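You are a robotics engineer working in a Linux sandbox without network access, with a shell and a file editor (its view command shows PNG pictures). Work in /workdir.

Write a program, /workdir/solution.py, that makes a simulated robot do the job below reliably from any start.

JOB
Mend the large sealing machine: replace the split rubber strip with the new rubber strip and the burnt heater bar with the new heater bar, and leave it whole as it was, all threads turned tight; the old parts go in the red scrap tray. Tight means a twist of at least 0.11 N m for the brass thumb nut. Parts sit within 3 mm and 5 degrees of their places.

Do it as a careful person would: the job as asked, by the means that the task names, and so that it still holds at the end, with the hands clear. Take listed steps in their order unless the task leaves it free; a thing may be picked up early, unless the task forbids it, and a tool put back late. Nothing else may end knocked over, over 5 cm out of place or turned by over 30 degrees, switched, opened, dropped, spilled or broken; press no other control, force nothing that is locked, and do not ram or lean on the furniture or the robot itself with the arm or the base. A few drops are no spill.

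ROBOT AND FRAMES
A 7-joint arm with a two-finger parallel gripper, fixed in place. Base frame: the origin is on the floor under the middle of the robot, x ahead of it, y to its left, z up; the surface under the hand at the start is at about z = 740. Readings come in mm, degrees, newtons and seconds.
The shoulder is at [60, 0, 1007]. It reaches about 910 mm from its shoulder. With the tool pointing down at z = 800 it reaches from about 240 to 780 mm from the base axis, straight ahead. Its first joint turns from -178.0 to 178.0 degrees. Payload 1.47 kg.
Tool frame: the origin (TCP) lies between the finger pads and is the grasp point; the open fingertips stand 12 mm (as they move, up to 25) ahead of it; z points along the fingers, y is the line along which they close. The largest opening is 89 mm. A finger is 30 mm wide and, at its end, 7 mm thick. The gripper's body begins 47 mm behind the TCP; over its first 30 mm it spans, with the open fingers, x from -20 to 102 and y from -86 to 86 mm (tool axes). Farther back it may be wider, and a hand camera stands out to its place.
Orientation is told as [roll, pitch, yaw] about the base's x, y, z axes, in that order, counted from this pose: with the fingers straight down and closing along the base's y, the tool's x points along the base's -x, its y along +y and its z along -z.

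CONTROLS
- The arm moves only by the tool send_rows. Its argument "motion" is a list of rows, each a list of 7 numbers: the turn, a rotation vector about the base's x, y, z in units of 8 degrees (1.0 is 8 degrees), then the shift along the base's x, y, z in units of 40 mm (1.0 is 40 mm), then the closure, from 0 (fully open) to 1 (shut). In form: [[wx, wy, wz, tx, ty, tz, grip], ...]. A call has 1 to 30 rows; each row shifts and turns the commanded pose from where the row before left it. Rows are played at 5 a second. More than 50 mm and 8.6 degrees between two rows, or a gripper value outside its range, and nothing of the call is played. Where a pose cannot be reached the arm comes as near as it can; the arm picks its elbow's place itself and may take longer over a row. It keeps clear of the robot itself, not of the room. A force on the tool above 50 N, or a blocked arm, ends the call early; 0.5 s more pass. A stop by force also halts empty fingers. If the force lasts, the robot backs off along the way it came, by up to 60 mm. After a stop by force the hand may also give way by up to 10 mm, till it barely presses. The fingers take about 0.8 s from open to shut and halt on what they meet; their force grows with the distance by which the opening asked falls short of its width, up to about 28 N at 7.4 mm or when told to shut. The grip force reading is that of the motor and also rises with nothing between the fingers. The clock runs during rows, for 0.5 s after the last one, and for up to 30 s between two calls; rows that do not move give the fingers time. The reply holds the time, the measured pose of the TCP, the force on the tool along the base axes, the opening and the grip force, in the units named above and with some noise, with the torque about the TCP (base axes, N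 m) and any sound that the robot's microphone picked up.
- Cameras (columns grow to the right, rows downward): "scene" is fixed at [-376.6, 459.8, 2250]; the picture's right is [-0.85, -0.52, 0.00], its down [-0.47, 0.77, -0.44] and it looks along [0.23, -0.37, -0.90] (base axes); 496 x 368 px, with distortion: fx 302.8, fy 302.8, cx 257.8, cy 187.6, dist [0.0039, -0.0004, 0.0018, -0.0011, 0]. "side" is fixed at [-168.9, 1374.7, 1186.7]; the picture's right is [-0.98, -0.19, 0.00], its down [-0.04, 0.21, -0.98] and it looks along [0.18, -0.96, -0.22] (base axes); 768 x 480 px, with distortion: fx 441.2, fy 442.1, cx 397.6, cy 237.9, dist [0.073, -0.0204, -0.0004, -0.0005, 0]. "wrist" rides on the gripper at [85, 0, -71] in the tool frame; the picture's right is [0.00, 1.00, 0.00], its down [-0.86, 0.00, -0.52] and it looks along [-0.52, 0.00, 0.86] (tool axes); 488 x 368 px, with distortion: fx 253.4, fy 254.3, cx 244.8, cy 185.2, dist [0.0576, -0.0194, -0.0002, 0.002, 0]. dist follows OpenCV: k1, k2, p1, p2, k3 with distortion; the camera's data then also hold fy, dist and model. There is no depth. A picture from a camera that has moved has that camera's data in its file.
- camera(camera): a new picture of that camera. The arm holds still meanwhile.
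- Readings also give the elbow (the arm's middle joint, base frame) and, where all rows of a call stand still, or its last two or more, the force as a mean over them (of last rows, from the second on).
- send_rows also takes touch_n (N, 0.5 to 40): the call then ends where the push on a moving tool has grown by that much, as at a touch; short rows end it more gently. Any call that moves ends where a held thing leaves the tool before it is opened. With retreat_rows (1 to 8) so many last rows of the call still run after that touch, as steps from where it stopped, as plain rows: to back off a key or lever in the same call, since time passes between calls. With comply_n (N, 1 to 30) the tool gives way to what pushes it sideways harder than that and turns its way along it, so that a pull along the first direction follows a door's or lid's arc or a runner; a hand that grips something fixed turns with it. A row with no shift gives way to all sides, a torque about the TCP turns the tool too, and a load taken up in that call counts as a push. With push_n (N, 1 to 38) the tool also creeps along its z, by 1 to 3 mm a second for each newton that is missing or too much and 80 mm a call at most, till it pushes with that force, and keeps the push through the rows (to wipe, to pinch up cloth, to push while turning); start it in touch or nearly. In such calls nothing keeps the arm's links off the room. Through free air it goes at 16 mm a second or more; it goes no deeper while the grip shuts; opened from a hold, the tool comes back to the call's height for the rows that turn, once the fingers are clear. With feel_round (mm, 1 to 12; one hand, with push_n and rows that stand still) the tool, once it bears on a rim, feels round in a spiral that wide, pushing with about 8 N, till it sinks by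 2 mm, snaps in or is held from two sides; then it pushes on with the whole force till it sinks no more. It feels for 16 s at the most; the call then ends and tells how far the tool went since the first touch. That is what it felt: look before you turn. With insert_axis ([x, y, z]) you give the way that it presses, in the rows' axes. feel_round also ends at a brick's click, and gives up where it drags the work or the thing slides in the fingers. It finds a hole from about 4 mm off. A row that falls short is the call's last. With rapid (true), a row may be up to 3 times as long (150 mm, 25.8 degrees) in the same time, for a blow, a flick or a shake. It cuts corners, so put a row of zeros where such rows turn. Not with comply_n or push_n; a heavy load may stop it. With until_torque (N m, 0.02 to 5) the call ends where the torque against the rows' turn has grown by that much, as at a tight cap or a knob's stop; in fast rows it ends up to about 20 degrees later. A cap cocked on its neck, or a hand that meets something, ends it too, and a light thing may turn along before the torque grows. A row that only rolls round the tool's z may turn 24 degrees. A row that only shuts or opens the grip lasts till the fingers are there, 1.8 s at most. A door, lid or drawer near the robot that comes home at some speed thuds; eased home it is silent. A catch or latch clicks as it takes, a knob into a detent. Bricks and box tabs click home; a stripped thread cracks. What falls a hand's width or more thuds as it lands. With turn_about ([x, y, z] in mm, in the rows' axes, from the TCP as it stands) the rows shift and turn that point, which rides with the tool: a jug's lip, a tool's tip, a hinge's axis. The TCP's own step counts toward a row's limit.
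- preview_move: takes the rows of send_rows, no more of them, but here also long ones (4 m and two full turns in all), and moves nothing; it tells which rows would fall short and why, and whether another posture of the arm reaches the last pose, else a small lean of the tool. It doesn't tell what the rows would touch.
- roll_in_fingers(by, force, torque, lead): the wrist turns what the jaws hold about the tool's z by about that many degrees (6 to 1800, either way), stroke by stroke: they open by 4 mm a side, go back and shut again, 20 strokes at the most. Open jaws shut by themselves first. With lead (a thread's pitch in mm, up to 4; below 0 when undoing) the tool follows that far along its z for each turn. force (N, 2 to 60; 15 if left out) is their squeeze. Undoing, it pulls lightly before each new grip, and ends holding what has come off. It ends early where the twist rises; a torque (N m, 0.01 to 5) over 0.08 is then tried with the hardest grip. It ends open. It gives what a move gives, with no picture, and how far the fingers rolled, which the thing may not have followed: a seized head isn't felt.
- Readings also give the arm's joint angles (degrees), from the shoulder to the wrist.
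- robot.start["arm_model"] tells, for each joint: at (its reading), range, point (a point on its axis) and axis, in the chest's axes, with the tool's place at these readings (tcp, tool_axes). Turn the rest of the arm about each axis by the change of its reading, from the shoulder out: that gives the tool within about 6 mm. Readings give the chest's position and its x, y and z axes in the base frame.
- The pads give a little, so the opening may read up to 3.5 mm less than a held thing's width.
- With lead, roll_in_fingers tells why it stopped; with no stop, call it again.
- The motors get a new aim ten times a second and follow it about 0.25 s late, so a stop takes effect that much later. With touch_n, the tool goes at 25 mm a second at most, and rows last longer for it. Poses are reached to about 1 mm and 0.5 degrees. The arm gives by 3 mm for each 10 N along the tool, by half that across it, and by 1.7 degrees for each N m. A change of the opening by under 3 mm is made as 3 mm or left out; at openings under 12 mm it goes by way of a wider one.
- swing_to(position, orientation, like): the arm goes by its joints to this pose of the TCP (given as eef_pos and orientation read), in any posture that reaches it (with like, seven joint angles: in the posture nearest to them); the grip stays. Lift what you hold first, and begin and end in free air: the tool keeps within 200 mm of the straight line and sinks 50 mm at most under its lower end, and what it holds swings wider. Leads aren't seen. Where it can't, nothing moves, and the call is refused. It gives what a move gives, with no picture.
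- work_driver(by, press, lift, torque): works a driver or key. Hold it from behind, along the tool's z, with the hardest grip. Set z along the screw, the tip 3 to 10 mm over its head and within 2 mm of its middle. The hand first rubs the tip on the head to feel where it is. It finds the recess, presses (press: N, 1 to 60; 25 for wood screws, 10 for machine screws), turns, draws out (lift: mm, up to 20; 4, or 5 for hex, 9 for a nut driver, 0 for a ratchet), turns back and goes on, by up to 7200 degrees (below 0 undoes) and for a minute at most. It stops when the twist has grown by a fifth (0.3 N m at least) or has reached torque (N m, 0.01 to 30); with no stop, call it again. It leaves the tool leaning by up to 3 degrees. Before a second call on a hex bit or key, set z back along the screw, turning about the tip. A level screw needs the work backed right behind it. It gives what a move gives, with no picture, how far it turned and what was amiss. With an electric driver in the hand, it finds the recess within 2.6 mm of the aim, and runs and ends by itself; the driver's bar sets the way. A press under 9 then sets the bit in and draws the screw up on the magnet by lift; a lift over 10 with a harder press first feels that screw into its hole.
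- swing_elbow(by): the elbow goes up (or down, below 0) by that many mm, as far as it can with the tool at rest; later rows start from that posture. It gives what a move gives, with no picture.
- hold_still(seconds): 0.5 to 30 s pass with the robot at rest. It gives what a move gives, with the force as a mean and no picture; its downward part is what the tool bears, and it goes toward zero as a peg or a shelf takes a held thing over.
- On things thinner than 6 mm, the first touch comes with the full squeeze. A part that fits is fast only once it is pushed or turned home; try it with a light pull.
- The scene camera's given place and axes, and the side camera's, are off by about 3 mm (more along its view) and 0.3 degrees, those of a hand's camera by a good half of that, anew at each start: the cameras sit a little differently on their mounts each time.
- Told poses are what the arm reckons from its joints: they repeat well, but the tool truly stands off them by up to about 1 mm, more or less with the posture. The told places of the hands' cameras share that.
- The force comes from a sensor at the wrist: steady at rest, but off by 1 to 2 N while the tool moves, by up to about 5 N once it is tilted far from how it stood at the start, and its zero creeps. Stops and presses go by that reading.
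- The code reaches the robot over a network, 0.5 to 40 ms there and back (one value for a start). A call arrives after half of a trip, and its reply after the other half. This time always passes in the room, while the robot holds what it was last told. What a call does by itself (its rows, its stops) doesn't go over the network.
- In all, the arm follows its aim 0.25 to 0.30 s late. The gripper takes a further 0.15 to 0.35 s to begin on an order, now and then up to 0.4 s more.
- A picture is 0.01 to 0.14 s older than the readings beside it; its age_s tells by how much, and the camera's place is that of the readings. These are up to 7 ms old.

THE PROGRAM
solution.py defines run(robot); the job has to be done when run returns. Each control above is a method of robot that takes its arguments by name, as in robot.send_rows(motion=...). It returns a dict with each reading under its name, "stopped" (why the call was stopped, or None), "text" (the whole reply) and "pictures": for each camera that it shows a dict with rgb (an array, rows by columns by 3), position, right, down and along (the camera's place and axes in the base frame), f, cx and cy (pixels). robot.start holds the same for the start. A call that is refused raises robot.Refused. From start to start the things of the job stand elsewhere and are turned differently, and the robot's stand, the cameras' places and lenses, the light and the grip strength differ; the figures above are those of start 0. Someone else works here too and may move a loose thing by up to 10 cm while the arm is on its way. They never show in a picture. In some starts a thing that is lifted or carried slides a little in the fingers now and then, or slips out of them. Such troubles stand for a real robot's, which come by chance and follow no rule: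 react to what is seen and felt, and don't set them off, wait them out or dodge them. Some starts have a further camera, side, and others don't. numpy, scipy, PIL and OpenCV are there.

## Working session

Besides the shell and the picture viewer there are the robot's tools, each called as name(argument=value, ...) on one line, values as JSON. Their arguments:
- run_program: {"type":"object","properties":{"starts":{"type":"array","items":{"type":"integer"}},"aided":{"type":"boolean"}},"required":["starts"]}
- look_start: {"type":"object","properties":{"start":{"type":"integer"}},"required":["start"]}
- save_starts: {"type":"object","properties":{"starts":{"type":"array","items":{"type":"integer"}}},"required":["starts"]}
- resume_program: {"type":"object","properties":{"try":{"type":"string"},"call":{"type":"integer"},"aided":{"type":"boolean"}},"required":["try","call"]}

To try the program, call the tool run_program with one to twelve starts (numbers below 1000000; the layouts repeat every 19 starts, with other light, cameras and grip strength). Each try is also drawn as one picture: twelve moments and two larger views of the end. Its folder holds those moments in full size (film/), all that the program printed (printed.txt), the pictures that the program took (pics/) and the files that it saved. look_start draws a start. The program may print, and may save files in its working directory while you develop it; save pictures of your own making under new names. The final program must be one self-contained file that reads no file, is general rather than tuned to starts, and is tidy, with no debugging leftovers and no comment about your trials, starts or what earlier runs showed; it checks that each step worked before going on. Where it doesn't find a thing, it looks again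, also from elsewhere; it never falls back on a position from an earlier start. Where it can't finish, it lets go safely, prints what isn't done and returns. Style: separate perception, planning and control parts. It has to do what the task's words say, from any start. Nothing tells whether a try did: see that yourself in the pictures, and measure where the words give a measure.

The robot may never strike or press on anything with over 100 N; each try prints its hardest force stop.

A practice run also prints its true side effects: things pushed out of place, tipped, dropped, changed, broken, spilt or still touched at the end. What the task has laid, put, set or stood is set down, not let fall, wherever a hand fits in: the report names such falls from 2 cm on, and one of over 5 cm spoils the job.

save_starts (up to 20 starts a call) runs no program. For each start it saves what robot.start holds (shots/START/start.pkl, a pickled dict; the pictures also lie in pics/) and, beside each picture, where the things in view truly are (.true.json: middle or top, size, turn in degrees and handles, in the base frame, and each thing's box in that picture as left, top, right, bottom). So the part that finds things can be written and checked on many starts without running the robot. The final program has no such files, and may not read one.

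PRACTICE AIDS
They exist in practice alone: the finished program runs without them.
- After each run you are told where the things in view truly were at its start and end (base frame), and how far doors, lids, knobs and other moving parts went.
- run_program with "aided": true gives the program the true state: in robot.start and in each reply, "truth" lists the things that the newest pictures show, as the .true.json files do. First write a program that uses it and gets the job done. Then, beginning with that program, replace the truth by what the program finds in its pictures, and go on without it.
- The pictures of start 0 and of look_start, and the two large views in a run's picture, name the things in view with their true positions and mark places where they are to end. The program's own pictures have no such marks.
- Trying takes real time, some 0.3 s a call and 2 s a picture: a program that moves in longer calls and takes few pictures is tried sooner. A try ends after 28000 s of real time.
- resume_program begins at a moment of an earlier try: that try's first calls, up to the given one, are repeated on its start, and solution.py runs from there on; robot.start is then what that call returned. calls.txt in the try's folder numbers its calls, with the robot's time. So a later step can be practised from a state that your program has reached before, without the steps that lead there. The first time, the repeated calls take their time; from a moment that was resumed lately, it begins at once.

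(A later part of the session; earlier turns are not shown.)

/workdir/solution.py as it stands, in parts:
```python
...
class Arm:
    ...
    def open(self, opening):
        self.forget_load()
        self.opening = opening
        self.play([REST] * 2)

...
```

run_program(starts=[222,223,224,225,226,227,228,229,230,231])

```text
start 222: the program ran to its end; ended at 919 s after 518 calls; force stops 0; side effects: none; picture: runs/077_start222/film.png
truly, at the start (base frame, mm): large vacuum sealer middle [396.0, 252.0, 758.0], turned -88.0 degrees; new heater bar middle [604.0, 238.0, 746.0], turned -90.0 degrees; brass thumb nut middle [364.0, 373.0, 773.0], turned -88.0 degrees; brass thumb nut middle [373.0, 129.0, 773.0], turned -88.0 degrees; foam ring middle [410.0, 253.0, 768.0], turned -88.0 degrees; foam ring middle [486.0, 256.0, 768.0], turned -88.0 degrees; new rubber strip middle [654.0, 297.0, 747.0], turned -91.0 degrees; split rubber strip middle [528.0, 257.0, 767.0], turned -88.0 degrees; burnt heater bar middle [368.0, 251.0, 767.0], turned -88.0 degrees; scrap top [484.0, -22.0, 744.0], turned -98.0 degrees; red scrap tray middle [484.0, -22.0, 751.0], turned -98.0 degrees; large sealer lid middle [500.0, 256.0, 752.0], turned to 180.0 degrees (shut 0.0, open 180.0); leaflet middle [811.0, 184.0, 873.0], turned -98.0 degrees
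truly, at the end (base frame, mm): large vacuum sealer middle [395.0, 252.0, 758.0], turned -88.0 degrees; new heater bar middle [367.0, 251.0, 767.0], turned -88.0 degrees; brass thumb nut middle [362.0, 373.0, 773.0], turned -110.0 degrees; brass thumb nut middle [371.0, 129.0, 773.0], turned 26.0 degrees; foam ring middle [409.0, 253.0, 768.0], turned -88.0 degrees; foam ring middle [484.0, 256.0, 768.0], turned -88.0 degrees; new rubber strip middle [526.0, 257.0, 767.0], turned -88.0 degrees; split rubber strip middle [488.0, 3.0, 751.0], turned 172.0 degrees; burnt heater bar middle [483.0, -24.0, 750.0], turned 172.0 degrees; scrap top [484.0, -22.0, 744.0], turned -98.0 degrees; red scrap tray middle [484.0, -22.0, 751.0], turned -98.0 degrees; large sealer lid middle [498.0, 256.0, 752.0], turned to 180.0 degrees (shut 0.0, open 180.0); leaflet middle [811.0, 184.0, 873.0], turned -98.0 degrees
truly, parts that move: large sealer lid turns from 0 (shut) to 180 (open) degrees: 180 at the start, 180 to 180 on the way, 180 at the end; white card box right lid wing turns from 90 (shut) to 0 (open) degrees: 0 at the start, 0 to 0 on the way, 0 at the end; white card box lid flap turns from 90 (shut) to 0 (open) degrees: 0 at the start, 0 to 0 on the way, 0 at the end; white card box right back ear turns from 90 (shut) to 0 (open) degrees: 0 at the start, 0 to 0 on the way, 0 at the end; white card box lid turns from 90 (shut) to 0 (open) degrees: 0 at the start, 0 to 0 on the way, 0 at the end; white card box left lid wing turns from 90 (shut) to 0 (open) degrees: 0 at the start, 0 to 0 on the way, 0 at the end
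A nut is tight, at 0.16 N m.
A nut is tight, at 0.20 N m.

start 223: the program ran to its end; ended at 1057 s after 619 calls; force stops 0; side effects: none; picture: runs/077_start223/film.png
truly, at the start (base frame, mm): large vacuum sealer middle [308.0, 337.0, 758.0], turned -53.0 degrees; new heater bar middle [445.0, 481.0, 746.0], turned -46.0 degrees; brass thumb nut middle [213.0, 418.0, 773.0], turned -53.0 degrees; brass thumb nut middle [359.0, 223.0, 773.0], turned -53.0 degrees; foam ring middle [320.0, 346.0, 768.0], turned -53.0 degrees; foam ring middle [381.0, 391.0, 768.0], turned -53.0 degrees; new rubber strip middle [452.0, 553.0, 745.0], turned 145.0 degrees; split rubber strip middle [414.0, 417.0, 767.0], turned -53.0 degrees; burnt heater bar middle [286.0, 321.0, 767.0], turned -53.0 degrees; scrap top [607.0, 182.0, 744.0], turned -35.0 degrees; white card box right lid wing middle [88.0, 509.0, 741.0], turned to 0.0 degrees (shut 90.0, open 0.0); white card box right back ear middle [18.0, 565.0, 741.0], turned to 0.0 degrees (shut 90.0, open 0.0); white card box lid middle [150.0, 575.0, 741.0], turned to 0.0 degrees (shut 90.0, open 0.0); white card box right side middle [-46.0, 629.0, 741.0], turned to 0.0 degrees (shut 90.0, open 0.0); white card box back wall middle [90.0, 636.0, 741.0], turned to -0.0 degrees (shut 90.0, open 0.0); white card box lid flap middle [208.0, 518.0, 741.0], turned to 0.0 degrees (shut 90.0, open 0.0)
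truly, at the end (base frame, mm): large vacuum sealer middle [308.0, 338.0, 758.0], turned -53.0 degrees; new heater bar middle [285.0, 321.0, 767.0], turned -53.0 degrees; brass thumb nut middle [213.0, 419.0, 773.0], turned 49.0 degrees; brass thumb nut middle [359.0, 223.0, 773.0], turned 55.0 degrees; foam ring middle [319.0, 346.0, 768.0], turned -53.0 degrees; foam ring middle [380.0, 392.0, 768.0], turned -53.0 degrees; new rubber strip middle [414.0, 417.0, 767.0], turned 127.0 degrees; split rubber strip middle [587.0, 199.0, 751.0], turned -125.0 degrees; burnt heater bar middle [609.0, 181.0, 750.0], turned -125.0 degrees; scrap top [607.0, 182.0, 744.0], turned -35.0 degrees; red scrap tray middle [607.0, 182.0, 751.0], turned -35.0 degrees; large sealer lid middle [391.0, 400.0, 752.0], turned to 180.0 degrees (shut 0.0, open 180.0)
truly, parts that move: white card box right lid wing turns from 90 (shut) to 0 (open) degrees: 0 at the start, 0 to 0 on the way, 0 at the end; white card box right back ear turns from 90 (shut) to 0 (open) degrees: 0 at the start, 0 to 0 on the way, 0 at the end; white card box lid turns from 90 (shut) to 0 (open) degrees: 0 at the start, 0 to 0 on the way, 0 at the end; white card box right side turns from 90 (shut) to 0 (open) degrees: 0 at the start, 0 to 0 on the way, 0 at the end; white card box back wall turns from 90 (shut) to 0 (open) degrees: -0 at the start, -0 to -0 on the way, -0 at the end; white card box lid flap turns from 90 (shut) to 0 (open) degrees: 0 at the start, 0 to 0 on the way, 0 at the end; white card box left lid wing turns from 90 (shut) to 0 (open) degrees: 0 at the start, 0 to 0 on the way, 0 at the end; large sealer lid turns from 0 (shut) to 180 (open) degrees: 180 at the start, 180 to 180 on the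 way, 180 at the end
A nut is tight, at 0.17 N m.
A nut is tight, at 0.16 N m.

start 224: the program ran to its end; ended at 1171 s after 650 calls; force stops 0; side effects: none; picture: runs/077_start224/film.png
truly, at the start (base frame, mm): large vacuum sealer middle [479.0, 328.0, 758.0], turned -94.0 degrees; new heater bar middle [653.0, 265.0, 746.0], turned -90.0 degrees; brass thumb nut middle [460.0, 452.0, 773.0], turned -94.0 degrees; brass thumb nut middle [442.0, 208.0, 773.0], turned -94.0 degrees; foam ring middle [493.0, 327.0, 768.0], turned -94.0 degrees; foam ring middle [569.0, 321.0, 768.0], turned -94.0 degrees; new rubber strip middle [748.0, 264.0, 745.0], turned 95.0 degrees; split rubber strip middle [611.0, 318.0, 767.0], turned -94.0 degrees; burnt heater bar middle [451.0, 330.0, 767.0], turned -94.0 degrees; scrap top [603.0, -13.0, 744.0], turned -111.0 degrees; red scrap tray middle [603.0, -13.0, 751.0], turned -111.0 degrees; large sealer lid middle [582.0, 320.0, 752.0], turned to 180.0 degrees (shut 0.0, open 180.0)
truly, at the end (base frame, mm): large vacuum sealer middle [479.0, 328.0, 758.0], turned -94.0 degrees; new heater bar middle [451.0, 330.0, 767.0], turned -94.0 degrees; brass thumb nut middle [460.0, 452.0, 773.0], turned 119.0 degrees; brass thumb nut middle [442.0, 208.0, 773.0], turned 11.0 degrees; foam ring middle [493.0, 327.0, 768.0], turned -94.0 degrees; foam ring middle [568.0, 321.0, 768.0], turned -94.0 degrees; new rubber strip middle [610.0, 318.0, 767.0], turned 86.0 degrees; split rubber strip middle [612.0, 11.0, 751.0], turned -20.0 degrees; burnt heater bar middle [603.0, -16.0, 750.0], turned 159.0 degrees; scrap top [603.0, -13.0, 744.0], turned -111.0 degrees; red scrap tray middle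 [603.0, -13.0, 751.0], turned -111.0 degrees; large sealer lid middle [582.0, 320.0, 752.0], turned to 180.0 degrees (shut 0.0, open 180.0)
truly, parts that move: large sealer lid turns from 0 (shut) to 180 (open) degrees: 180 at the start, 180 to 180 on the way, 180 at the end; white card box right lid wing turns from 90 (shut) to 0 (open) degrees: 0 at the start, 0 to 0 on the way, 0 at the end; white card box lid flap turns from 90 (shut) to 0 (open) degrees: 0 at the start, 0 to 0 on the way, 0 at the end; white card box lid turns from 90 (shut) to 0 (open) degrees: 0 at the start, 0 to 0 on the way, 0 at the end; white card box left lid wing turns from 90 (shut) to 0 (open) degrees: 0 at the start, 0 to 0 on the way, 0 at the end; white card box right back ear turns from 90 (shut) to 0 (open) degrees: 0 at the start, 0 to 0 on the way, 0 at the end; white card box left back ear turns from 90 (shut) to 0 (open) degrees: 0 at the start, 0 to 0 on the way, 0 at the end
A nut is tight, at 0.19 N m.
A nut is tight, at 0.20 N m.

start 225: the program ran to its end; ended at 1172 s after 652 calls; force stops 0; side effects: none; picture: runs/077_start225/film.png
truly, at the start (base frame, mm): large vacuum sealer middle [476.0, 363.0, 759.0], turned -90.0 degrees; new heater bar middle [691.0, 334.0, 746.0], turned -104.0 degrees; brass thumb nut middle [448.0, 485.0, 776.0], turned -90.0 degrees; brass thumb nut middle [447.0, 241.0, 774.0], turned -90.0 degrees; foam ring middle [490.0, 363.0, 769.0], turned -90.0 degrees; foam ring middle [566.0, 363.0, 769.0], turned -90.0 degrees; new rubber strip middle [495.0, 130.0, 745.0], turned 23.0 degrees; split rubber strip middle [608.0, 363.0, 768.0], turned -90.0 degrees; burnt heater bar middle [448.0, 364.0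, 769.0], turned -90.0 degrees; scrap top [569.0, -24.0, 744.0], turned -81.0 degrees; red scrap tray middle [569.0, -24.0, 751.0], turned -81.0 degrees
truly, at the end (base frame, mm): large vacuum sealer middle [476.0, 362.0, 759.0], turned -91.0 degrees; new heater bar middle [448.0, 362.0, 769.0], turned -91.0 degrees; brass thumb nut middle [449.0, 485.0, 776.0], turned 129.0 degrees; brass thumb nut middle [447.0, 241.0, 774.0], turned 18.0 degrees; foam ring middle [490.0, 362.0, 769.0], turned -91.0 degrees; foam ring middle [566.0, 361.0, 769.0], turned -91.0 degrees; new rubber strip middle [608.0, 361.0, 768.0], turned 89.0 degrees; split rubber strip middle [567.0, 1.0, 751.0], turned -171.0 degrees; burnt heater bar middle [571.0, -25.0, 750.0], turned -171.0 degrees; scrap top [569.0, -24.0, 744.0], turned -81.0 degrees; red scrap tray middle [569.0, -24.0, 751.0], turned -81.0 degrees
truly, parts that move: white card box right lid wing turns from 90 (shut) to 0 (open) degrees: -0 at the start, -0 to -0 on the way, -0 at the end; large sealer lid turns from 0 (shut) to 180 (open) degrees: 180 at the start, 180 to 180 on the way, 180 at the end; white card box lid flap turns from 90 (shut) to 0 (open) degrees: -0.2 at the start, -0.3 to -0.1 on the way, -0.2 at the end; white card box lid turns from 90 (shut) to 0 (open) degrees: 0 at the start, 0 to 0 on the way, -0 at the end; white card box left lid wing turns from 90 (shut) to 0 (open) degrees: 0 at the start, 0 to 0.1 on the way, 0.1 at the end; white card box right back ear turns from 90 (shut) to 0 (open) degrees: -0 at the start, -0 to -0 on the way, -0 at the end; white card box back wall turns from 90 (shut) to 0 (open) degrees: -0 at the start, -0 to -0 on the way, -0 at the end
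A nut is tight, at 0.20 N m.
A nut is tight, at 0.17 N m.

start 226: the program ran to its end; ended at 911 s after 518 calls; force stops 0; side effects: none; picture: runs/077_start226/film.png
truly, at the start (base frame, mm): large vacuum sealer middle [474.0, 204.0, 758.0], turned -93.0 degrees; new heater bar middle [672.0, 250.0, 746.0], turned -80.0 degrees; brass thumb nut middle [452.0, 328.0, 773.0], turned -93.0 degrees; brass thumb nut middle [439.0, 84.0, 773.0], turned -93.0 degrees; foam ring middle [488.0, 204.0, 768.0], turned -93.0 degrees; foam ring middle [564.0, 200.0, 768.0], turned -93.0 degrees; new rubber strip middle [736.0, 209.0, 747.0], turned -95.0 degrees; split rubber strip middle [606.0, 197.0, 767.0], turned -93.0 degrees; burnt heater bar middle [446.0, 206.0, 767.0], turned -93.0 degrees; scrap top [592.0, -59.0, 744.0], turned -95.0 degrees; large sealer lid middle [577.0, 199.0, 752.0], turned to 180.0 degrees (shut 0.0, open 180.0); red scrap tray middle [592.0, -59.0, 751.0], turned -95.0 degrees
truly, at the end (base frame, mm): large vacuum sealer middle [473.0, 204.0, 758.0], turned -93.0 degrees; new heater bar middle [446.0, 205.0, 767.0], turned -93.0 degrees; brass thumb nut middle [452.0, 327.0, 773.0], turned -70.0 degrees; brass thumb nut middle [439.0, 84.0, 773.0], turned 76.0 degrees; foam ring middle [487.0, 203.0, 768.0], turned -93.0 degrees; foam ring middle [563.0, 199.0, 768.0], turned -93.0 degrees; new rubber strip middle [605.0, 197.0, 767.0], turned -93.0 degrees; split rubber strip middle [595.0, -33.0, 751.0], turned 175.0 degrees; burnt heater bar middle [595.0, -62.0, 750.0], turned 175.0 degrees; scrap top [592.0, -59.0, 744.0], turned -95.0 degrees; red scrap tray middle [592.0, -59.0, 751.0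], turned -95.0 degrees; large sealer lid middle [576.0, 199.0, 752.0], turned to 180.0 degrees (shut 0.0, open 180.0)
truly, parts that move: large sealer lid turns from 0 (shut) to 180 (open) degrees: 180 at the start, 180 to 180 on the way, 180 at the end; white card box right lid wing turns from 90 (shut) to 0 (open) degrees: 0 at the start, 0 to 0 on the way, 0 at the end; white card box lid flap turns from 90 (shut) to 0 (open) degrees: 0 at the start, 0 to 0 on the way, 0 at the end; white card box lid turns from 90 (shut) to 0 (open) degrees: 0 at the start, 0 to 0 on the way, 0 at the end; white card box right back ear turns from 90 (shut) to 0 (open) degrees: 0 at the start, 0 to 0 on the way, 0 at the end; white card box left lid wing turns from 90 (shut) to 0 (open) degrees: 0 at the start, 0 to 0 on the way, 0 at the end
A nut is tight, at 0.17 N m.
A nut is tight, at 0.16 N m.

start 227: the program ran to its end; ended at 996 s after 564 calls; force stops 0; side effects: none; picture: runs/077_start227/film.png
truly, at the start (base frame, mm): large vacuum sealer middle [236.0, 427.0, 758.0], turned -53.0 degrees; new heater bar middle [416.0, 508.0, 746.0], turned -45.0 degrees; brass thumb nut middle [140.0, 508.0, 773.0], turned -53.0 degrees; brass thumb nut middle [287.0, 313.0, 773.0], turned -53.0 degrees; foam ring middle [247.0, 436.0, 768.0], turned -53.0 degrees; foam ring middle [308.0, 482.0, 768.0], turned -53.0 degrees; new rubber strip middle [422.0, 589.0, 745.0], turned -45.0 degrees; split rubber strip middle [341.0, 507.0, 767.0], turned -53.0 degrees; burnt heater bar middle [214.0, 410.0, 767.0], turned -53.0 degrees; scrap top [566.0, 238.0, 744.0], turned -48.0 degrees; large sealer lid middle [318.0, 490.0, 752.0], turned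 to 180.0 degrees (shut 0.0, open 180.0); white card box lid flap middle [137.0, 589.0, 741.0], turned to 0.0 degrees (shut 90.0, open 0.0); white card box right lid wing middle [17.0, 580.0, 741.0], turned to 0.0 degrees (shut 90.0, open 0.0); white card box lid middle [79.0, 646.0, 741.0], turned to 0.0 degrees (shut 90.0, open 0.0); red scrap tray middle [566.0, 238.0, 751.0], turned -48.0 degrees
truly, at the end (base frame, mm): large vacuum sealer middle [235.0, 426.0, 758.0], turned -53.0 degrees; new heater bar middle [213.0, 409.0, 767.0], turned -53.0 degrees; brass thumb nut middle [139.0, 507.0, 773.0], turned -35.0 degrees; brass thumb nut middle [286.0, 312.0, 773.0], turned 99.0 degrees; foam ring middle [246.0, 435.0, 768.0], turned -53.0 degrees; foam ring middle [307.0, 481.0, 768.0], turned -53.0 degrees; new rubber strip middle [340.0, 506.0, 767.0], turned 127.0 degrees; split rubber strip middle [550.0, 259.0, 751.0], turned -138.0 degrees; burnt heater bar middle [569.0, 237.0, 750.0], turned -138.0 degrees; scrap top [566.0, 239.0, 744.0], turned -49.0 degrees; red scrap tray middle [566.0, 239.0, 751.0], turned -49.0 degrees; large sealer lid middle [317.0, 489.0, 752.0], turned to 180.0 degrees (shut 0.0, open 180.0)
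truly, parts that move: large sealer lid turns from 0 (shut) to 180 (open) degrees: 180 at the start, 180 to 180 on the way, 180 at the end; white card box lid flap turns from 90 (shut) to 0 (open) degrees: 0 at the start, 0 to 0 on the way, 0 at the end; white card box right lid wing turns from 90 (shut) to 0 (open) degrees: 0 at the start, 0 to 0 on the way, 0 at the end; white card box lid turns from 90 (shut) to 0 (open) degrees: 0 at the start, 0 to 0 on the way, 0 at the end; white card box left lid wing turns from 90 (shut) to 0 (open) degrees: 0 at the start, 0 to 0 on the way, 0 at the end; white card box right back ear turns from 90 (shut) to 0 (open) degrees: 0 at the start, 0 to 0 on the way, 0 at the end
A nut is tight, at 0.17 N m.
A nut is tight, at 0.17 N m.

start 228: the program ran to its end; ended at 944 s after 529 calls; force stops 0; side effects: none; picture: runs/077_start228/film.png
truly, at the start (base frame, mm): large vacuum sealer middle [469.0, 267.0, 758.0], turned -89.0 degrees; new heater bar middle [657.0, 240.0, 746.0], turned -92.0 degrees; brass thumb nut middle [440.0, 388.0, 773.0], turned -89.0 degrees; brass thumb nut middle [443.0, 144.0, 773.0], turned -89.0 degrees; foam ring middle [483.0, 267.0, 768.0], turned -89.0 degrees; foam ring middle [559.0, 268.0, 768.0], turned -89.0 degrees; new rubber strip middle [721.0, 182.0, 747.0], turned -84.0 degrees; split rubber strip middle [601.0, 268.0, 767.0], turned -89.0 degrees; burnt heater bar middle [441.0, 266.0, 767.0], turned -89.0 degrees; scrap top [605.0, -4.0, 744.0], turned -88.0 degrees; large sealer lid middle [573.0, 268.0, 752.0], turned to 180.0 degrees (shut 0.0, open 180.0); red scrap tray middle [605.0, -4.0, 751.0], turned -88.0 degrees; white card box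 lid flap middle [513.0, 519.0, 741.0], turned to 0.0 degrees (shut 90.0, open 0.0)
truly, at the end (base frame, mm): large vacuum sealer middle [468.0, 267.0, 758.0], turned -89.0 degrees; new heater bar middle [440.0, 266.0, 767.0], turned -89.0 degrees; brass thumb nut middle [438.0, 388.0, 773.0], turned -84.0 degrees; brass thumb nut middle [442.0, 144.0, 773.0], turned 31.0 degrees; foam ring middle [482.0, 267.0, 768.0], turned -89.0 degrees; foam ring middle [558.0, 268.0, 768.0], turned -89.0 degrees; new rubber strip middle [600.0, 268.0, 767.0], turned -89.0 degrees; split rubber strip middle [604.0, 23.0, 751.0], turned -178.0 degrees; burnt heater bar middle [605.0, -6.0, 750.0], turned -177.0 degrees; scrap top [605.0, -4.0, 744.0], turned -88.0 degrees; red scrap tray middle [605.0, -4.0, 751.0], turned -88.0 degrees; large sealer lid middle [572.0, 268.0, 752.0], turned to 180.0 degrees (shut 0.0, open 180.0)
truly, parts that move: large sealer lid turns from 0 (shut) to 180 (open) degrees: 180 at the start, 180 to 180 on the way, 180 at the end; white card box lid flap turns from 90 (shut) to 0 (open) degrees: 0 at the start, 0 to 0 on the way, 0 at the end; white card box right lid wing turns from 90 (shut) to 0 (open) degrees: 0 at the start, 0 to 0 on the way, 0 at the end; white card box lid turns from 90 (shut) to 0 (open) degrees: 0 at the start, 0 to 0 on the way, 0 at the end; white card box left lid wing turns from 90 (shut) to 0 (open) degrees: 0 at the start, 0 to 0 on the way, 0 at the end; white card box right back ear turns from 90 (shut) to 0 (open) degrees: 0 at the start, 0 to 0 on the way, 0 at the end
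A nut is tight, at 0.18 N m.
A nut is tight, at 0.18 N m.

start 229: the program ran to its end; ended at 972 s after 563 calls; force stops 0; side effects: none; picture: runs/077_start229/film.png
truly, at the start (base frame, mm): large vacuum sealer middle [512.0, 260.0, 758.0], turned -99.0 degrees; new heater bar middle [708.0, 288.0, 746.0], turned -94.0 degrees; brass thumb nut middle [504.0, 385.0, 773.0], turned -99.0 degrees; brass thumb nut middle [464.0, 144.0, 773.0], turned -99.0 degrees; foam ring middle [526.0, 258.0, 768.0], turned -99.0 degrees; foam ring middle [601.0, 245.0, 768.0], turned -99.0 degrees; new rubber strip middle [758.0, 258.0, 747.0], turned -90.0 degrees; split rubber strip middle [642.0, 238.0, 767.0], turned -99.0 degrees; burnt heater bar middle [484.0, 264.0, 767.0], turned -99.0 degrees; scrap top [606.0, -38.0, 744.0], turned -95.0 degrees; red scrap tray middle [606.0, -38.0, 751.0], turned -95.0 degrees
truly, at the end (base frame, mm): large vacuum sealer middle [512.0, 260.0, 758.0], turned -100.0 degrees; new heater bar middle [485.0, 265.0, 767.0], turned -100.0 degrees; brass thumb nut middle [505.0, 385.0, 773.0], turned 133.0 degrees; brass thumb nut middle [464.0, 144.0, 773.0], turned 35.0 degrees; foam ring middle [526.0, 258.0, 768.0], turned -100.0 degrees; foam ring middle [601.0, 245.0, 768.0], turned -100.0 degrees; new rubber strip middle [642.0, 238.0, 767.0], turned -100.0 degrees; split rubber strip middle [610.0, -11.0, 751.0], turned 175.0 degrees; burnt heater bar middle [607.0, -40.0, 750.0], turned 175.0 degrees; scrap top [606.0, -38.0, 744.0], turned -95.0 degrees; red scrap tray middle [606.0, -38.0, 751.0], turned -95.0 degrees; large sealer lid middle [614.0, 243.0, 752.0], turned to 180.0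 degrees (shut 0.0, open 180.0)
truly, parts that move: white card box lid flap turns from 90 (shut) to 0 (open) degrees: 0 at the start, 0 to 0 on the way, 0 at the end; white card box right lid wing turns from 90 (shut) to 0 (open) degrees: 0 at the start, 0 to 0 on the way, 0 at the end; large sealer lid turns from 0 (shut) to 180 (open) degrees: 180 at the start, 180 to 180 on the way, 180 at the end; white card box lid turns from 90 (shut) to 0 (open) degrees: 0 at the start, 0 to 0 on the way, 0 at the end; white card box left lid wing turns from 90 (shut) to 0 (open) degrees: 0 at the start, 0 to 0 on the way, 0 at the end; white card box right back ear turns from 90 (shut) to 0 (open) degrees: 0 at the start, 0 to 0 on the way, 0 at the end
A nut is tight, at 0.15 N m.
A nut is tight, at 0.18 N m.

start 230: the program ran to its end; ended at 989 s after 549 calls; force stops 0; side effects: none; picture: runs/077_start230/film.png
truly, at the start (base frame, mm): large vacuum sealer middle [333.0, 229.0, 758.0], turned -94.0 degrees; new heater bar middle [593.0, 154.0, 746.0], turned -89.0 degrees; brass thumb nut middle [314.0, 353.0, 773.0], turned -94.0 degrees; brass thumb nut middle [296.0, 109.0, 773.0], turned -94.0 degrees; foam ring middle [347.0, 228.0, 768.0], turned -94.0 degrees; foam ring middle [423.0, 223.0, 768.0], turned -94.0 degrees; new rubber strip middle [534.0, 214.0, 745.0], turned -84.0 degrees; split rubber strip middle [464.0, 220.0, 767.0], turned -94.0 degrees; burnt heater bar middle [305.0, 231.0, 767.0], turned -94.0 degrees; scrap top [443.0, -98.0, 744.0], turned -80.0 degrees; large sealer lid middle [436.0, 222.0, 752.0], turned to 180.0 degrees (shut 0.0, open 180.0); red scrap tray middle [443.0, -98.0, 751.0],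 turned -80.0 degrees
truly, at the end (base frame, mm): large vacuum sealer middle [333.0, 229.0, 758.0], turned -94.0 degrees; new heater bar middle [305.0, 232.0, 767.0], turned -94.0 degrees; brass thumb nut middle [314.0, 353.0, 773.0], turned 64.0 degrees; brass thumb nut middle [296.0, 110.0, 773.0], turned 40.0 degrees; foam ring middle [347.0, 228.0, 768.0], turned -94.0 degrees; foam ring middle [423.0, 223.0, 768.0], turned -94.0 degrees; new rubber strip middle [464.0, 220.0, 767.0], turned 86.0 degrees; split rubber strip middle [439.0, -71.0, 751.0], turned -169.0 degrees; burnt heater bar middle [444.0, -100.0, 750.0], turned -169.0 degrees; scrap top [444.0, -98.0, 744.0], turned -80.0 degrees; red scrap tray middle [444.0, -98.0, 751.0], turned -80.0 degrees; large sealer lid middle [436.0, 222.0, 752.0], turned to 180.0 degrees (shut 0.0, open 180.0); leaflet middle [749.0, 158.0, 873.0], turned -87.0 degrees
truly, parts that move: large sealer lid turns from 0 (shut) to 180 (open) degrees: 180 at the start, 180 to 180 on the way, 180 at the end; white card box right lid wing turns from 90 (shut) to 0 (open) degrees: 0 at the start, 0 to 0 on the way, 0 at the end; white card box right back ear turns from 90 (shut) to 0 (open) degrees: 0 at the start, 0 to 0 on the way, 0 at the end; white card box lid flap turns from 90 (shut) to 0 (open) degrees: 0 at the start, 0 to 0 on the way, 0 at the end; white card box lid turns from 90 (shut) to 0 (open) degrees: 0 at the start, 0 to 0 on the way, 0 at the end; white card box right side turns from 90 (shut) to 0 (open) degrees: 0 at the start, 0 to 0 on the way, 0 at the end; white card box back wall turns from 90 (shut) to 0 (open) degrees: -0 at the start, -0 to -0 on the way, -0 at the end; white card box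 left lid wing turns from 90 (shut) to 0 (open) degrees: 0 at the start, 0 to 0 on the way, 0 at the end
A nut is tight, at 0.18 N m.
A nut is tight, at 0.17 N m.

start 231: the program ran to its end; ended at 999 s after 551 calls; force stops 0; side effects: none; picture: runs/077_start231/film.png
truly, at the start (base frame, mm): large vacuum sealer middle [482.0, 327.0, 758.0], turned -96.0 degrees; new heater bar middle [574.0, 105.0, 746.0], turned 175.0 degrees; brass thumb nut middle [468.0, 452.0, 773.0], turned -96.0 degrees; brass thumb nut middle [441.0, 209.0, 773.0], turned -96.0 degrees; foam ring middle [496.0, 326.0, 768.0], turned -96.0 degrees; foam ring middle [572.0, 317.0, 768.0], turned -96.0 degrees; new rubber strip middle [764.0, 300.0, 745.0], turned -107.0 degrees; split rubber strip middle [613.0, 313.0, 767.0], turned -96.0 degrees; burnt heater bar middle [454.0, 330.0, 767.0], turned -96.0 degrees; scrap top [592.0, 10.0, 744.0], turned -92.0 degrees; red scrap tray middle [592.0, 10.0, 751.0], turned -92.0 degrees
truly, at the end (base frame, mm): large vacuum sealer middle [482.0, 328.0, 758.0], turned -96.0 degrees; new heater bar middle [454.0, 331.0, 767.0], turned -96.0 degrees; brass thumb nut middle [468.0, 452.0, 773.0], turned 101.0 degrees; brass thumb nut middle [441.0, 209.0, 773.0], turned -10.0 degrees; foam ring middle [496.0, 326.0, 768.0], turned -96.0 degrees; foam ring middle [571.0, 318.0, 768.0], turned -96.0 degrees; new rubber strip middle [613.0, 313.0, 767.0], turned 84.0 degrees; split rubber strip middle [594.0, 39.0, 751.0], turned 178.0 degrees; burnt heater bar middle [593.0, 10.0, 750.0], turned 178.0 degrees; scrap top [592.0, 10.0, 744.0], turned -92.0 degrees; red scrap tray middle [592.0, 10.0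, 751.0], turned -92.0 degrees; large sealer lid middle [585.0, 316.0, 752.0], turned to 180.0 degrees (shut 0.0, open 180.0)
truly, parts that move: large sealer lid turns from 0 (shut) to 180 (open) degrees: 180 at the start, 180 to 180 on the way, 180 at the end; white card box lid flap turns from 90 (shut) to 0 (open) degrees: 0 at the start, 0 to 0 on the way, 0 at the end; white card box right lid wing turns from 90 (shut) to 0 (open) degrees: 0 at the start, 0 to 0 on the way, 0 at the end; white card box lid turns from 90 (shut) to 0 (open) degrees: 0 at the start, 0 to 0 on the way, 0 at the end; white card box left lid wing turns from 90 (shut) to 0 (open) degrees: 0 at the start, 0 to 0 on the way, 0 at the end; white card box right back ear turns from 90 (shut) to 0 (open) degrees: 0 at the start, 0 to 0 on the way, 0 at the end
A nut is tight, at 0.17 N m.
A nut is tight, at 0.20 N m.
```

```bash
cd /workdir && md5sum solution.py dev/solution_077.py && grep -c "DEV HOOK" solution.py; for d in runs/077_start*; do echo "== $d"; cat $d/printed.txt; done; ls runs/077_start222 runs/077_start222/film
```

```text
32b3459849d4c838ef5177d2e1662916  solution.py
32b3459849d4c838ef5177d2e1662916  dev/solution_077.py
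0
== runs/077_start222
A nut is tight, at 0.16 N m.
A nut is tight, at 0.20 N m.
== runs/077_start223
A nut is tight, at 0.17 N m.
A nut is tight, at 0.16 N m.
== runs/077_start224
A nut is tight, at 0.19 N m.
A nut is tight, at 0.20 N m.
== runs/077_start225
A nut is tight, at 0.20 N m.
A nut is tight, at 0.17 N m.
== runs/077_start226
A nut is tight, at 0.17 N m.
A nut is tight, at 0.16 N m.
== runs/077_start227
A nut is tight, at 0.17 N m.
A nut is tight, at 0.17 N m.
== runs/077_start228
A nut is tight, at 0.18 N m.
A nut is tight, at 0.18 N m.
== runs/077_start229
A nut is tight, at 0.15 N m.
A nut is tight, at 0.18 N m.
== runs/077_start230
A nut is tight, at 0.18 N m.
A nut is tight, at 0.17 N m.
== runs/077_start231
A nut is tight, at 0.17 N m.
A nut is tight, at 0.20 N m.
runs/077_start222:
calls.txt
film
film.png
pics
printed.txt
solution.py

runs/077_start222/film:
00_0s.png
01_46s.png
02_76s.png
03_123s.png
04_174s.png
05_239s.png
06_295s.png
07_412s.png
08_568s.png
09_746s.png
10_828s.png
11_919s.png
```

View /workdir/runs/077_start225/film.png

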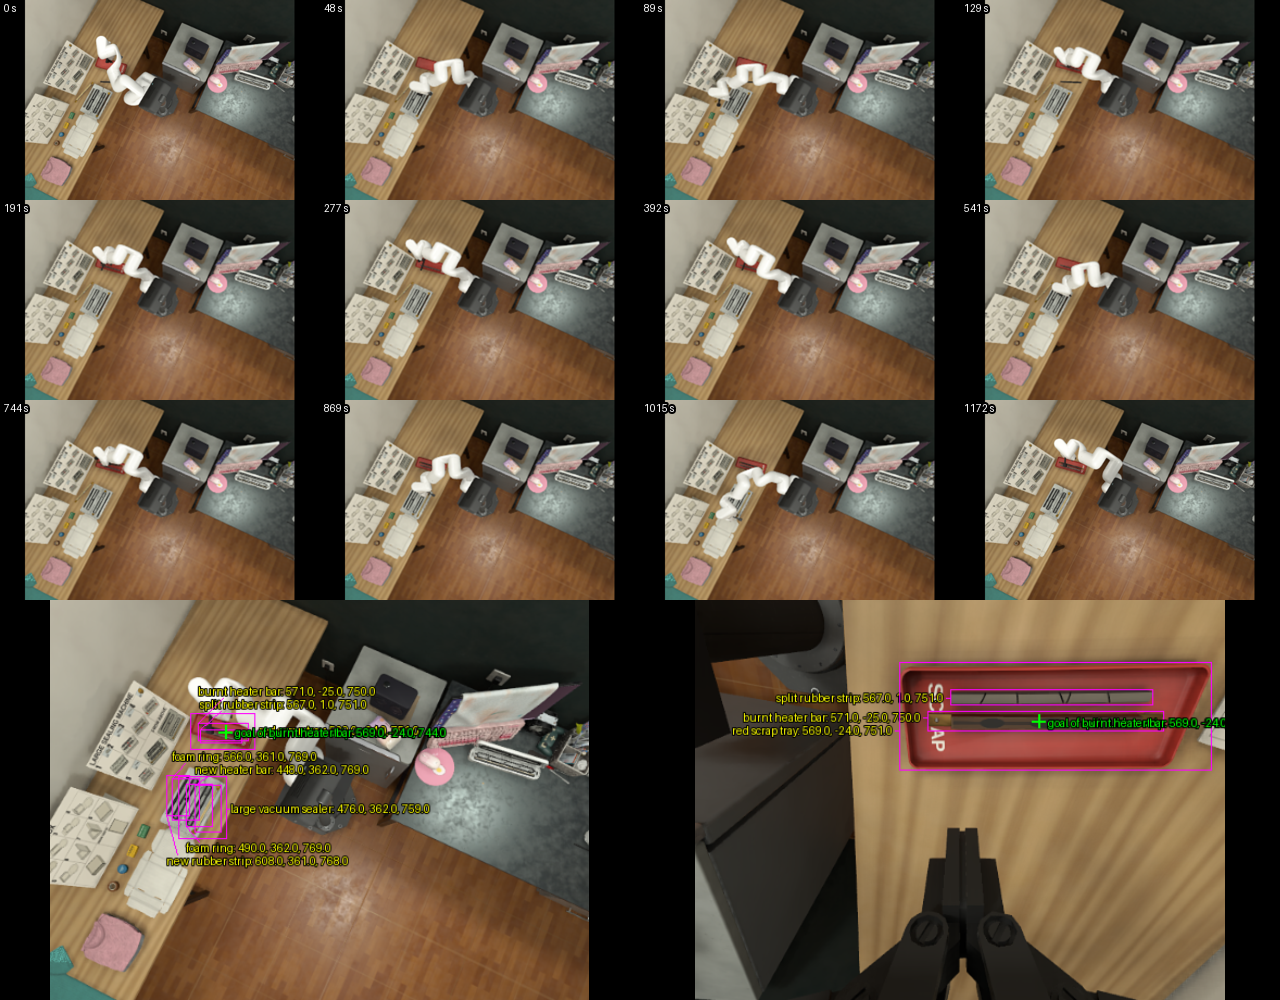

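```bash
cd /workdir && head -5 runs/077_start225/calls.txt; for d in runs/077_start*; do echo "== $d: $(ls $d/pics/*wrist.png | wc -l) pics; keywords: $(grep -ciE 'thud|crack|slip|left the|leaves|fell|dropped' $d/calls.txt)"; done; sed -n '/^def run/,$p' solution.py; python3 - <<'E'
from PIL import Image, ImageDraw
import glob
rows=[]
for s in range(222,232):
    p=sorted(glob.glob(f'runs/077_start{s}/pics/*wrist.png'))
    rows.append((s,p[-4:]))
for name,part in (('dev/end_a.png',rows[:5]),('dev/end_b.png',rows[5:])):
    W,H=390,294
    im=Image.new('RGB',(W*4,H*5))
    for r,(s,ps) in enumerate(part):
        for c,p in enumerate(ps):
            t=Image.open(p).convert('RGB').resize((W,H))
            ImageDraw.Draw(t).text((4,4),f'{s} {p.split("/")[-1]}',fill=(255,255,0))
            im.paste(t,(c*W,r*H))
    im.save(name)
E
```

```text
1 1.2 s send_rows
2 6.4 s swing_to
3 7.3 s send_rows
4 8.3 s send_rows
5 8.3 s camera
== runs/077_start222: 39 pics; keywords: 0
== runs/077_start223: 44 pics; keywords: 0
== runs/077_start224: 49 pics; keywords: 0
== runs/077_start225: 61 pics; keywords: 0
== runs/077_start226: 39 pics; keywords: 0
== runs/077_start227: 44 pics; keywords: 0
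== runs/077_start228: 39 pics; keywords: 0
== runs/077_start229: 39 pics; keywords: 0
== runs/077_start230: 44 pics; keywords: 0
== runs/077_start231: 44 pics; keywords: 0
def run(robot):
    job = Job(robot)
    steps = job.steps()
    try:
        while steps:
            job.persist(steps[0][1])
            steps.pop(0)
    except (Trouble, robot.Refused) as reason:
        print(f"Gave up, as {reason}. Not done: {'; '.join(name for name, _ in steps)}.")
    try:
        job.persist(job.withdraw, tries=3)
    except (Trouble, robot.Refused) as reason:
        print(f"The hand is not clear, as {reason}.")
```

View /workdir/dev/end_a.png

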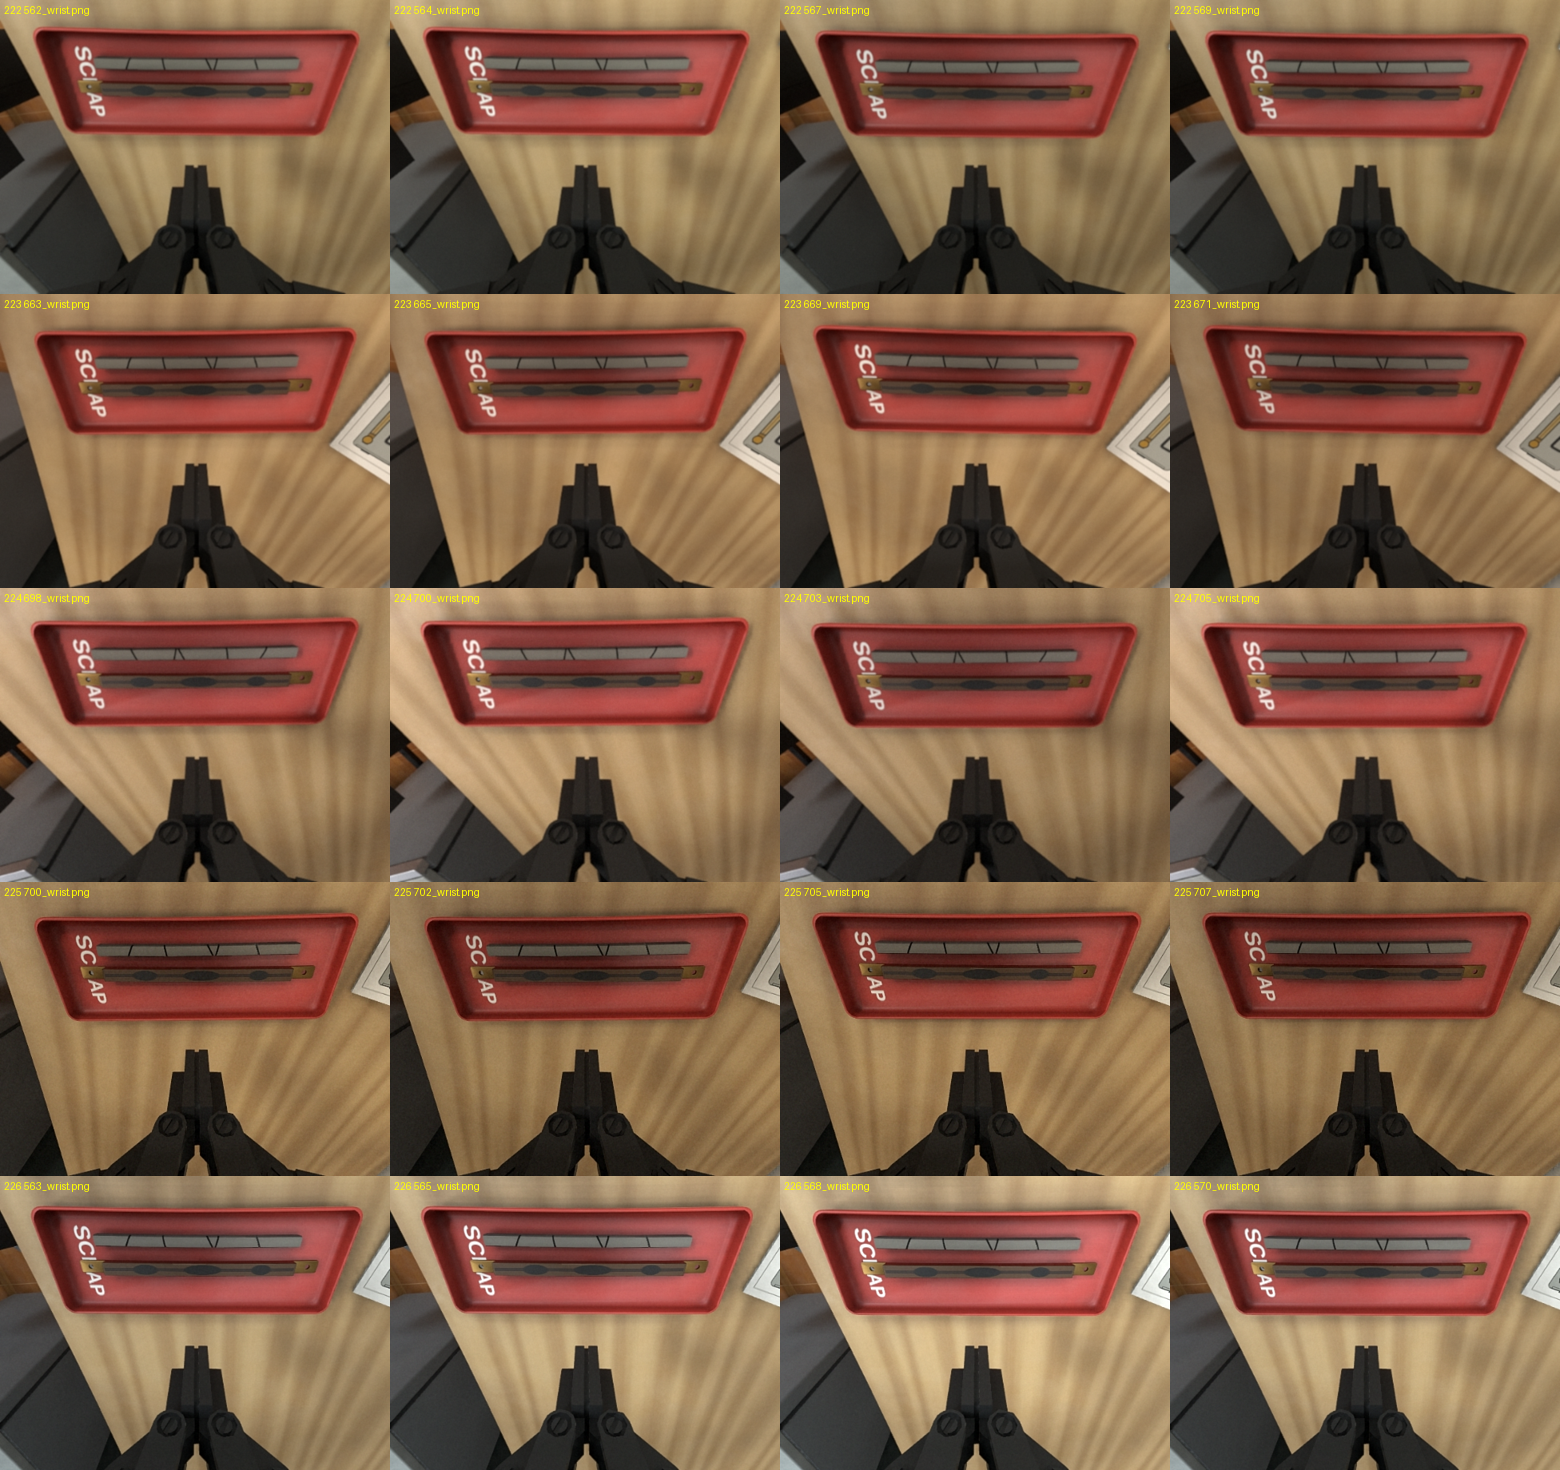

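View /workdir/dev/end_b.png

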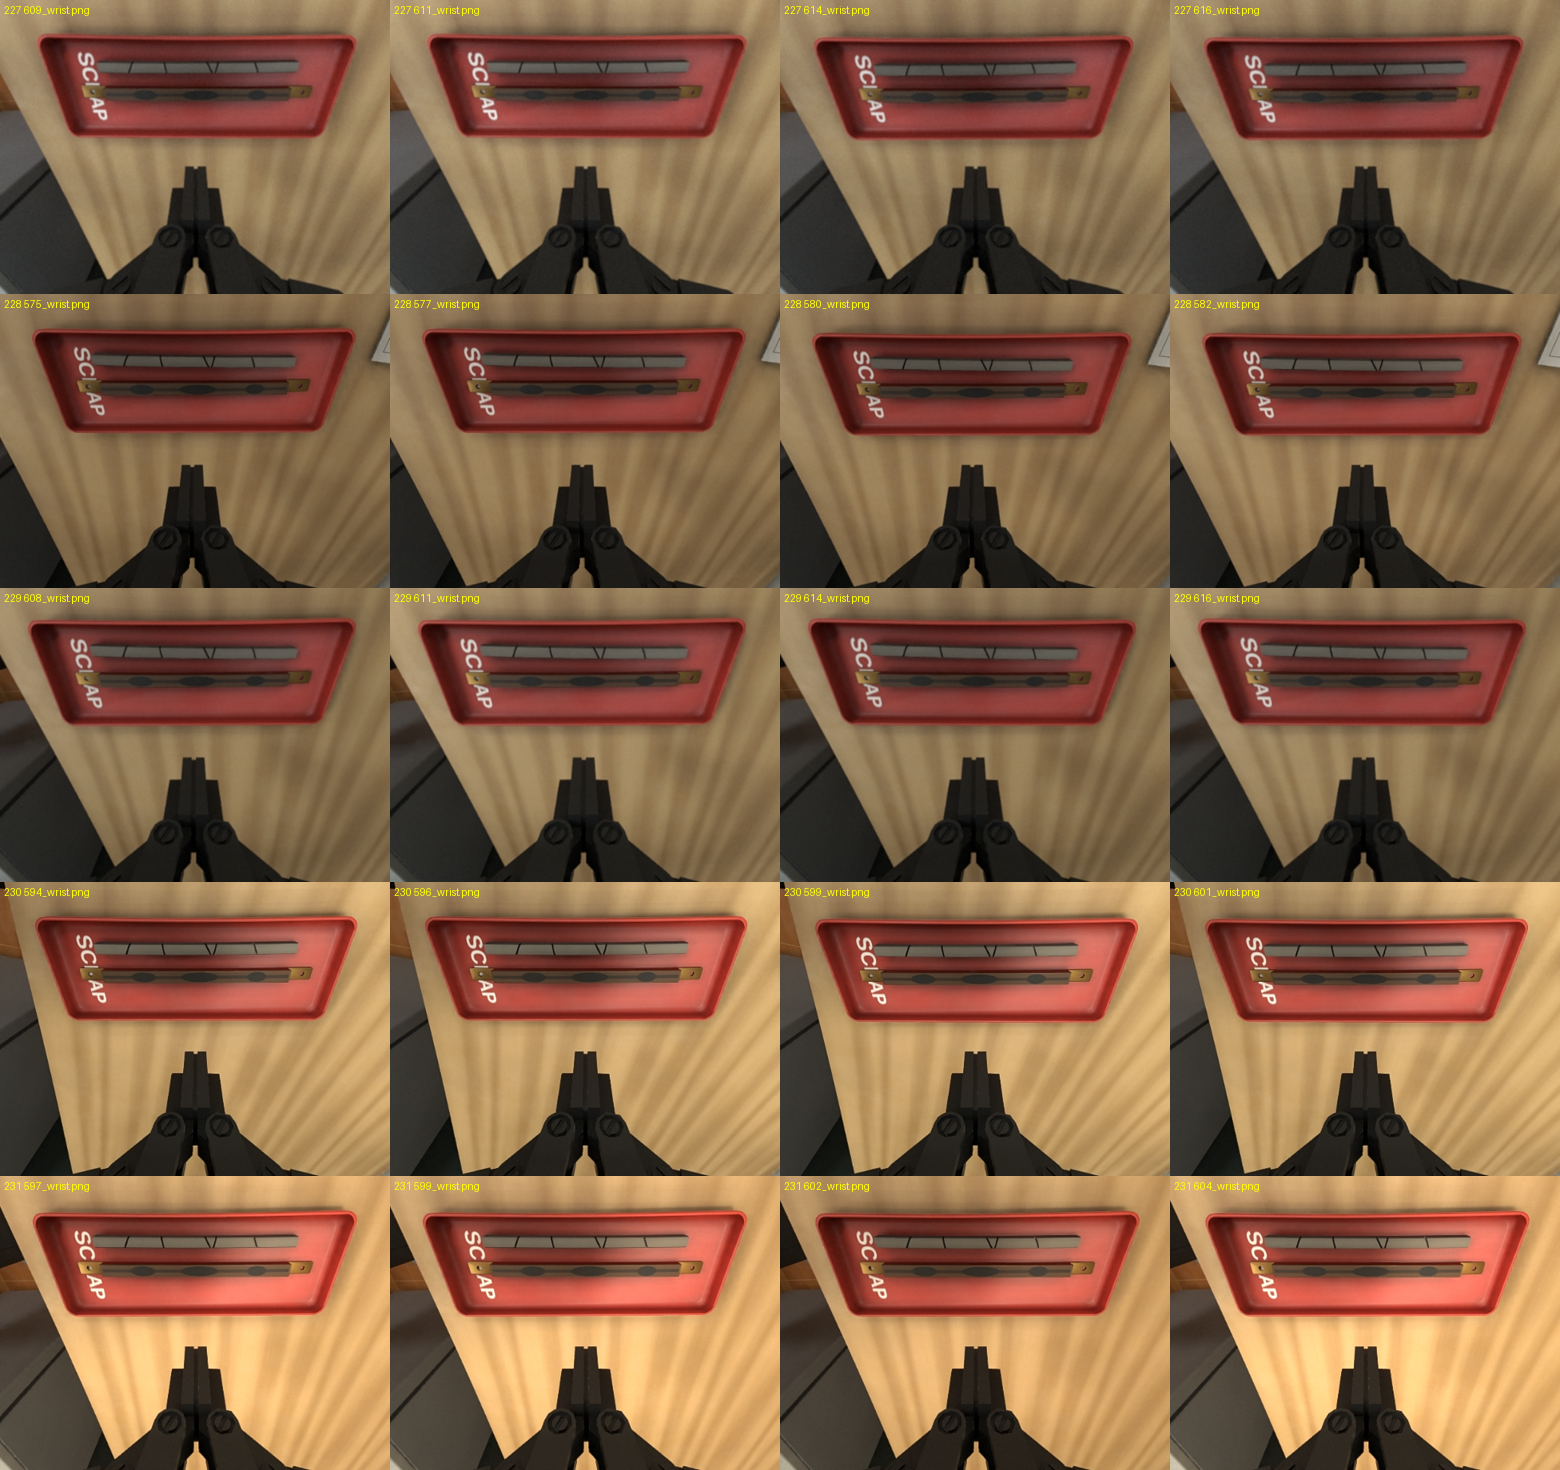

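```bash
cd /workdir && grep -n "print(" solution.py; grep -n "def persist" -A32 solution.py; grep -nE "open\(|np\.load|pickle|imwrite|truth" solution.py | head; grep -n "#" solution.py | head -60
```

```text
1551:                print(f"Trouble: {trouble}.")
2071:                    print(f"A nut is tight, at {twist:.2f} N m.")
2093:        print(f"Gave up, as {reason}. Not done: {'; '.join(name for name, _ in steps)}.")
2097:        print(f"The hand is not clear, as {reason}.")
1546:    def persist(self, step, tries=12):
1547-        for left in reversed(range(tries)):
1548-            try:
1549-                return step()
1550-            except Trouble as trouble:
1551-                print(f"Trouble: {trouble}.")
1552-                if not left:
1553-                    raise
1554-
1555-    def withdraw(self):
1556-        """Sets down whatever is held and takes the hand clear."""
1557-        arm = self.arm
1558-        if arm.load:
1559-            arm.lower(TABLE + FINGERTIP, step=3.0)
1560-        if arm.state["width"] > 5:
1561-            arm.open(arm.state["width"] + 8)
1562-        aloft = at(SHOULDER + 420 * unit(azimuth(arm.tool.origin)), TABLE + 260)
1563-        self.bench.travel(viewpoint(aloft, yaw_of(arm.tool)))
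1564-
1565-    # handling
1566-
1567-    def reach_down(self, grip, deeper=0.0):
1568-        """Lowers the fingers round a thing, that much deeper if they can, and tells whether their way was free."""
1569-        arm = self.arm
1570-        slack = 3.5 + arm.opening / 2 * abs(grip.axes[2, 1])
1571-        self.bench.travel(grip.at_height(max(grip.origin[2] + 12, CARRY_LEVEL + FINGERTIP - 10)))
1572-        if not (arm.lower(grip.origin[2] + 10, force=4.0, step=3.0) or arm.lower(grip.origin[2] - deeper)):
1573-            return True
1574-        free = arm.z < grip.origin[2] + slack
1575-        arm.move(arm.tool.raised(0.8 if free else 12))
1576-        return free
1577-
1578-    def push_clear(self, thing):
1226:    def open(self, opening):
1237:            self.open(max(self.state["width"], thing.shape.size[1]) + 6)
1416:        self.arm.open(60)
1561:            arm.open(arm.state["width"] + 8)
1585:        arm.open(opening)
1603:        arm.open(26)
1609:        arm.open(opening)
1627:        arm.open(thing.shape.size[1] + 7)
1649:            arm.open(40)
1663:        arm.open(opening)
14:# ---------------------------------------------------------------- geometry
115:# ---------------------------------------------------------------- the things
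117:# The machine's frame lies midway between the studs; its v points to the open lid.
134:# The solid parts of the machine and the tray, as boxes: u and v of the middle, then length, width and height.
143:# Bounds on light, red and yellow, in tones relative to the table's wood.
288:# ---------------------------------------------------------------- perception
295:# A long thing's lit top shows better than its sides, which makes it seem that much higher.
298:# How far a guessed pose may be off: along u, v and w, then about them.
809:# ---------------------------------------------------------------- planning
1113:# ---------------------------------------------------------------- control
1258:# ---------------------------------------------------------------- the job
1565:    # handling
1750:    # the strip
1823:    # the bar
1856:    # the nuts
```

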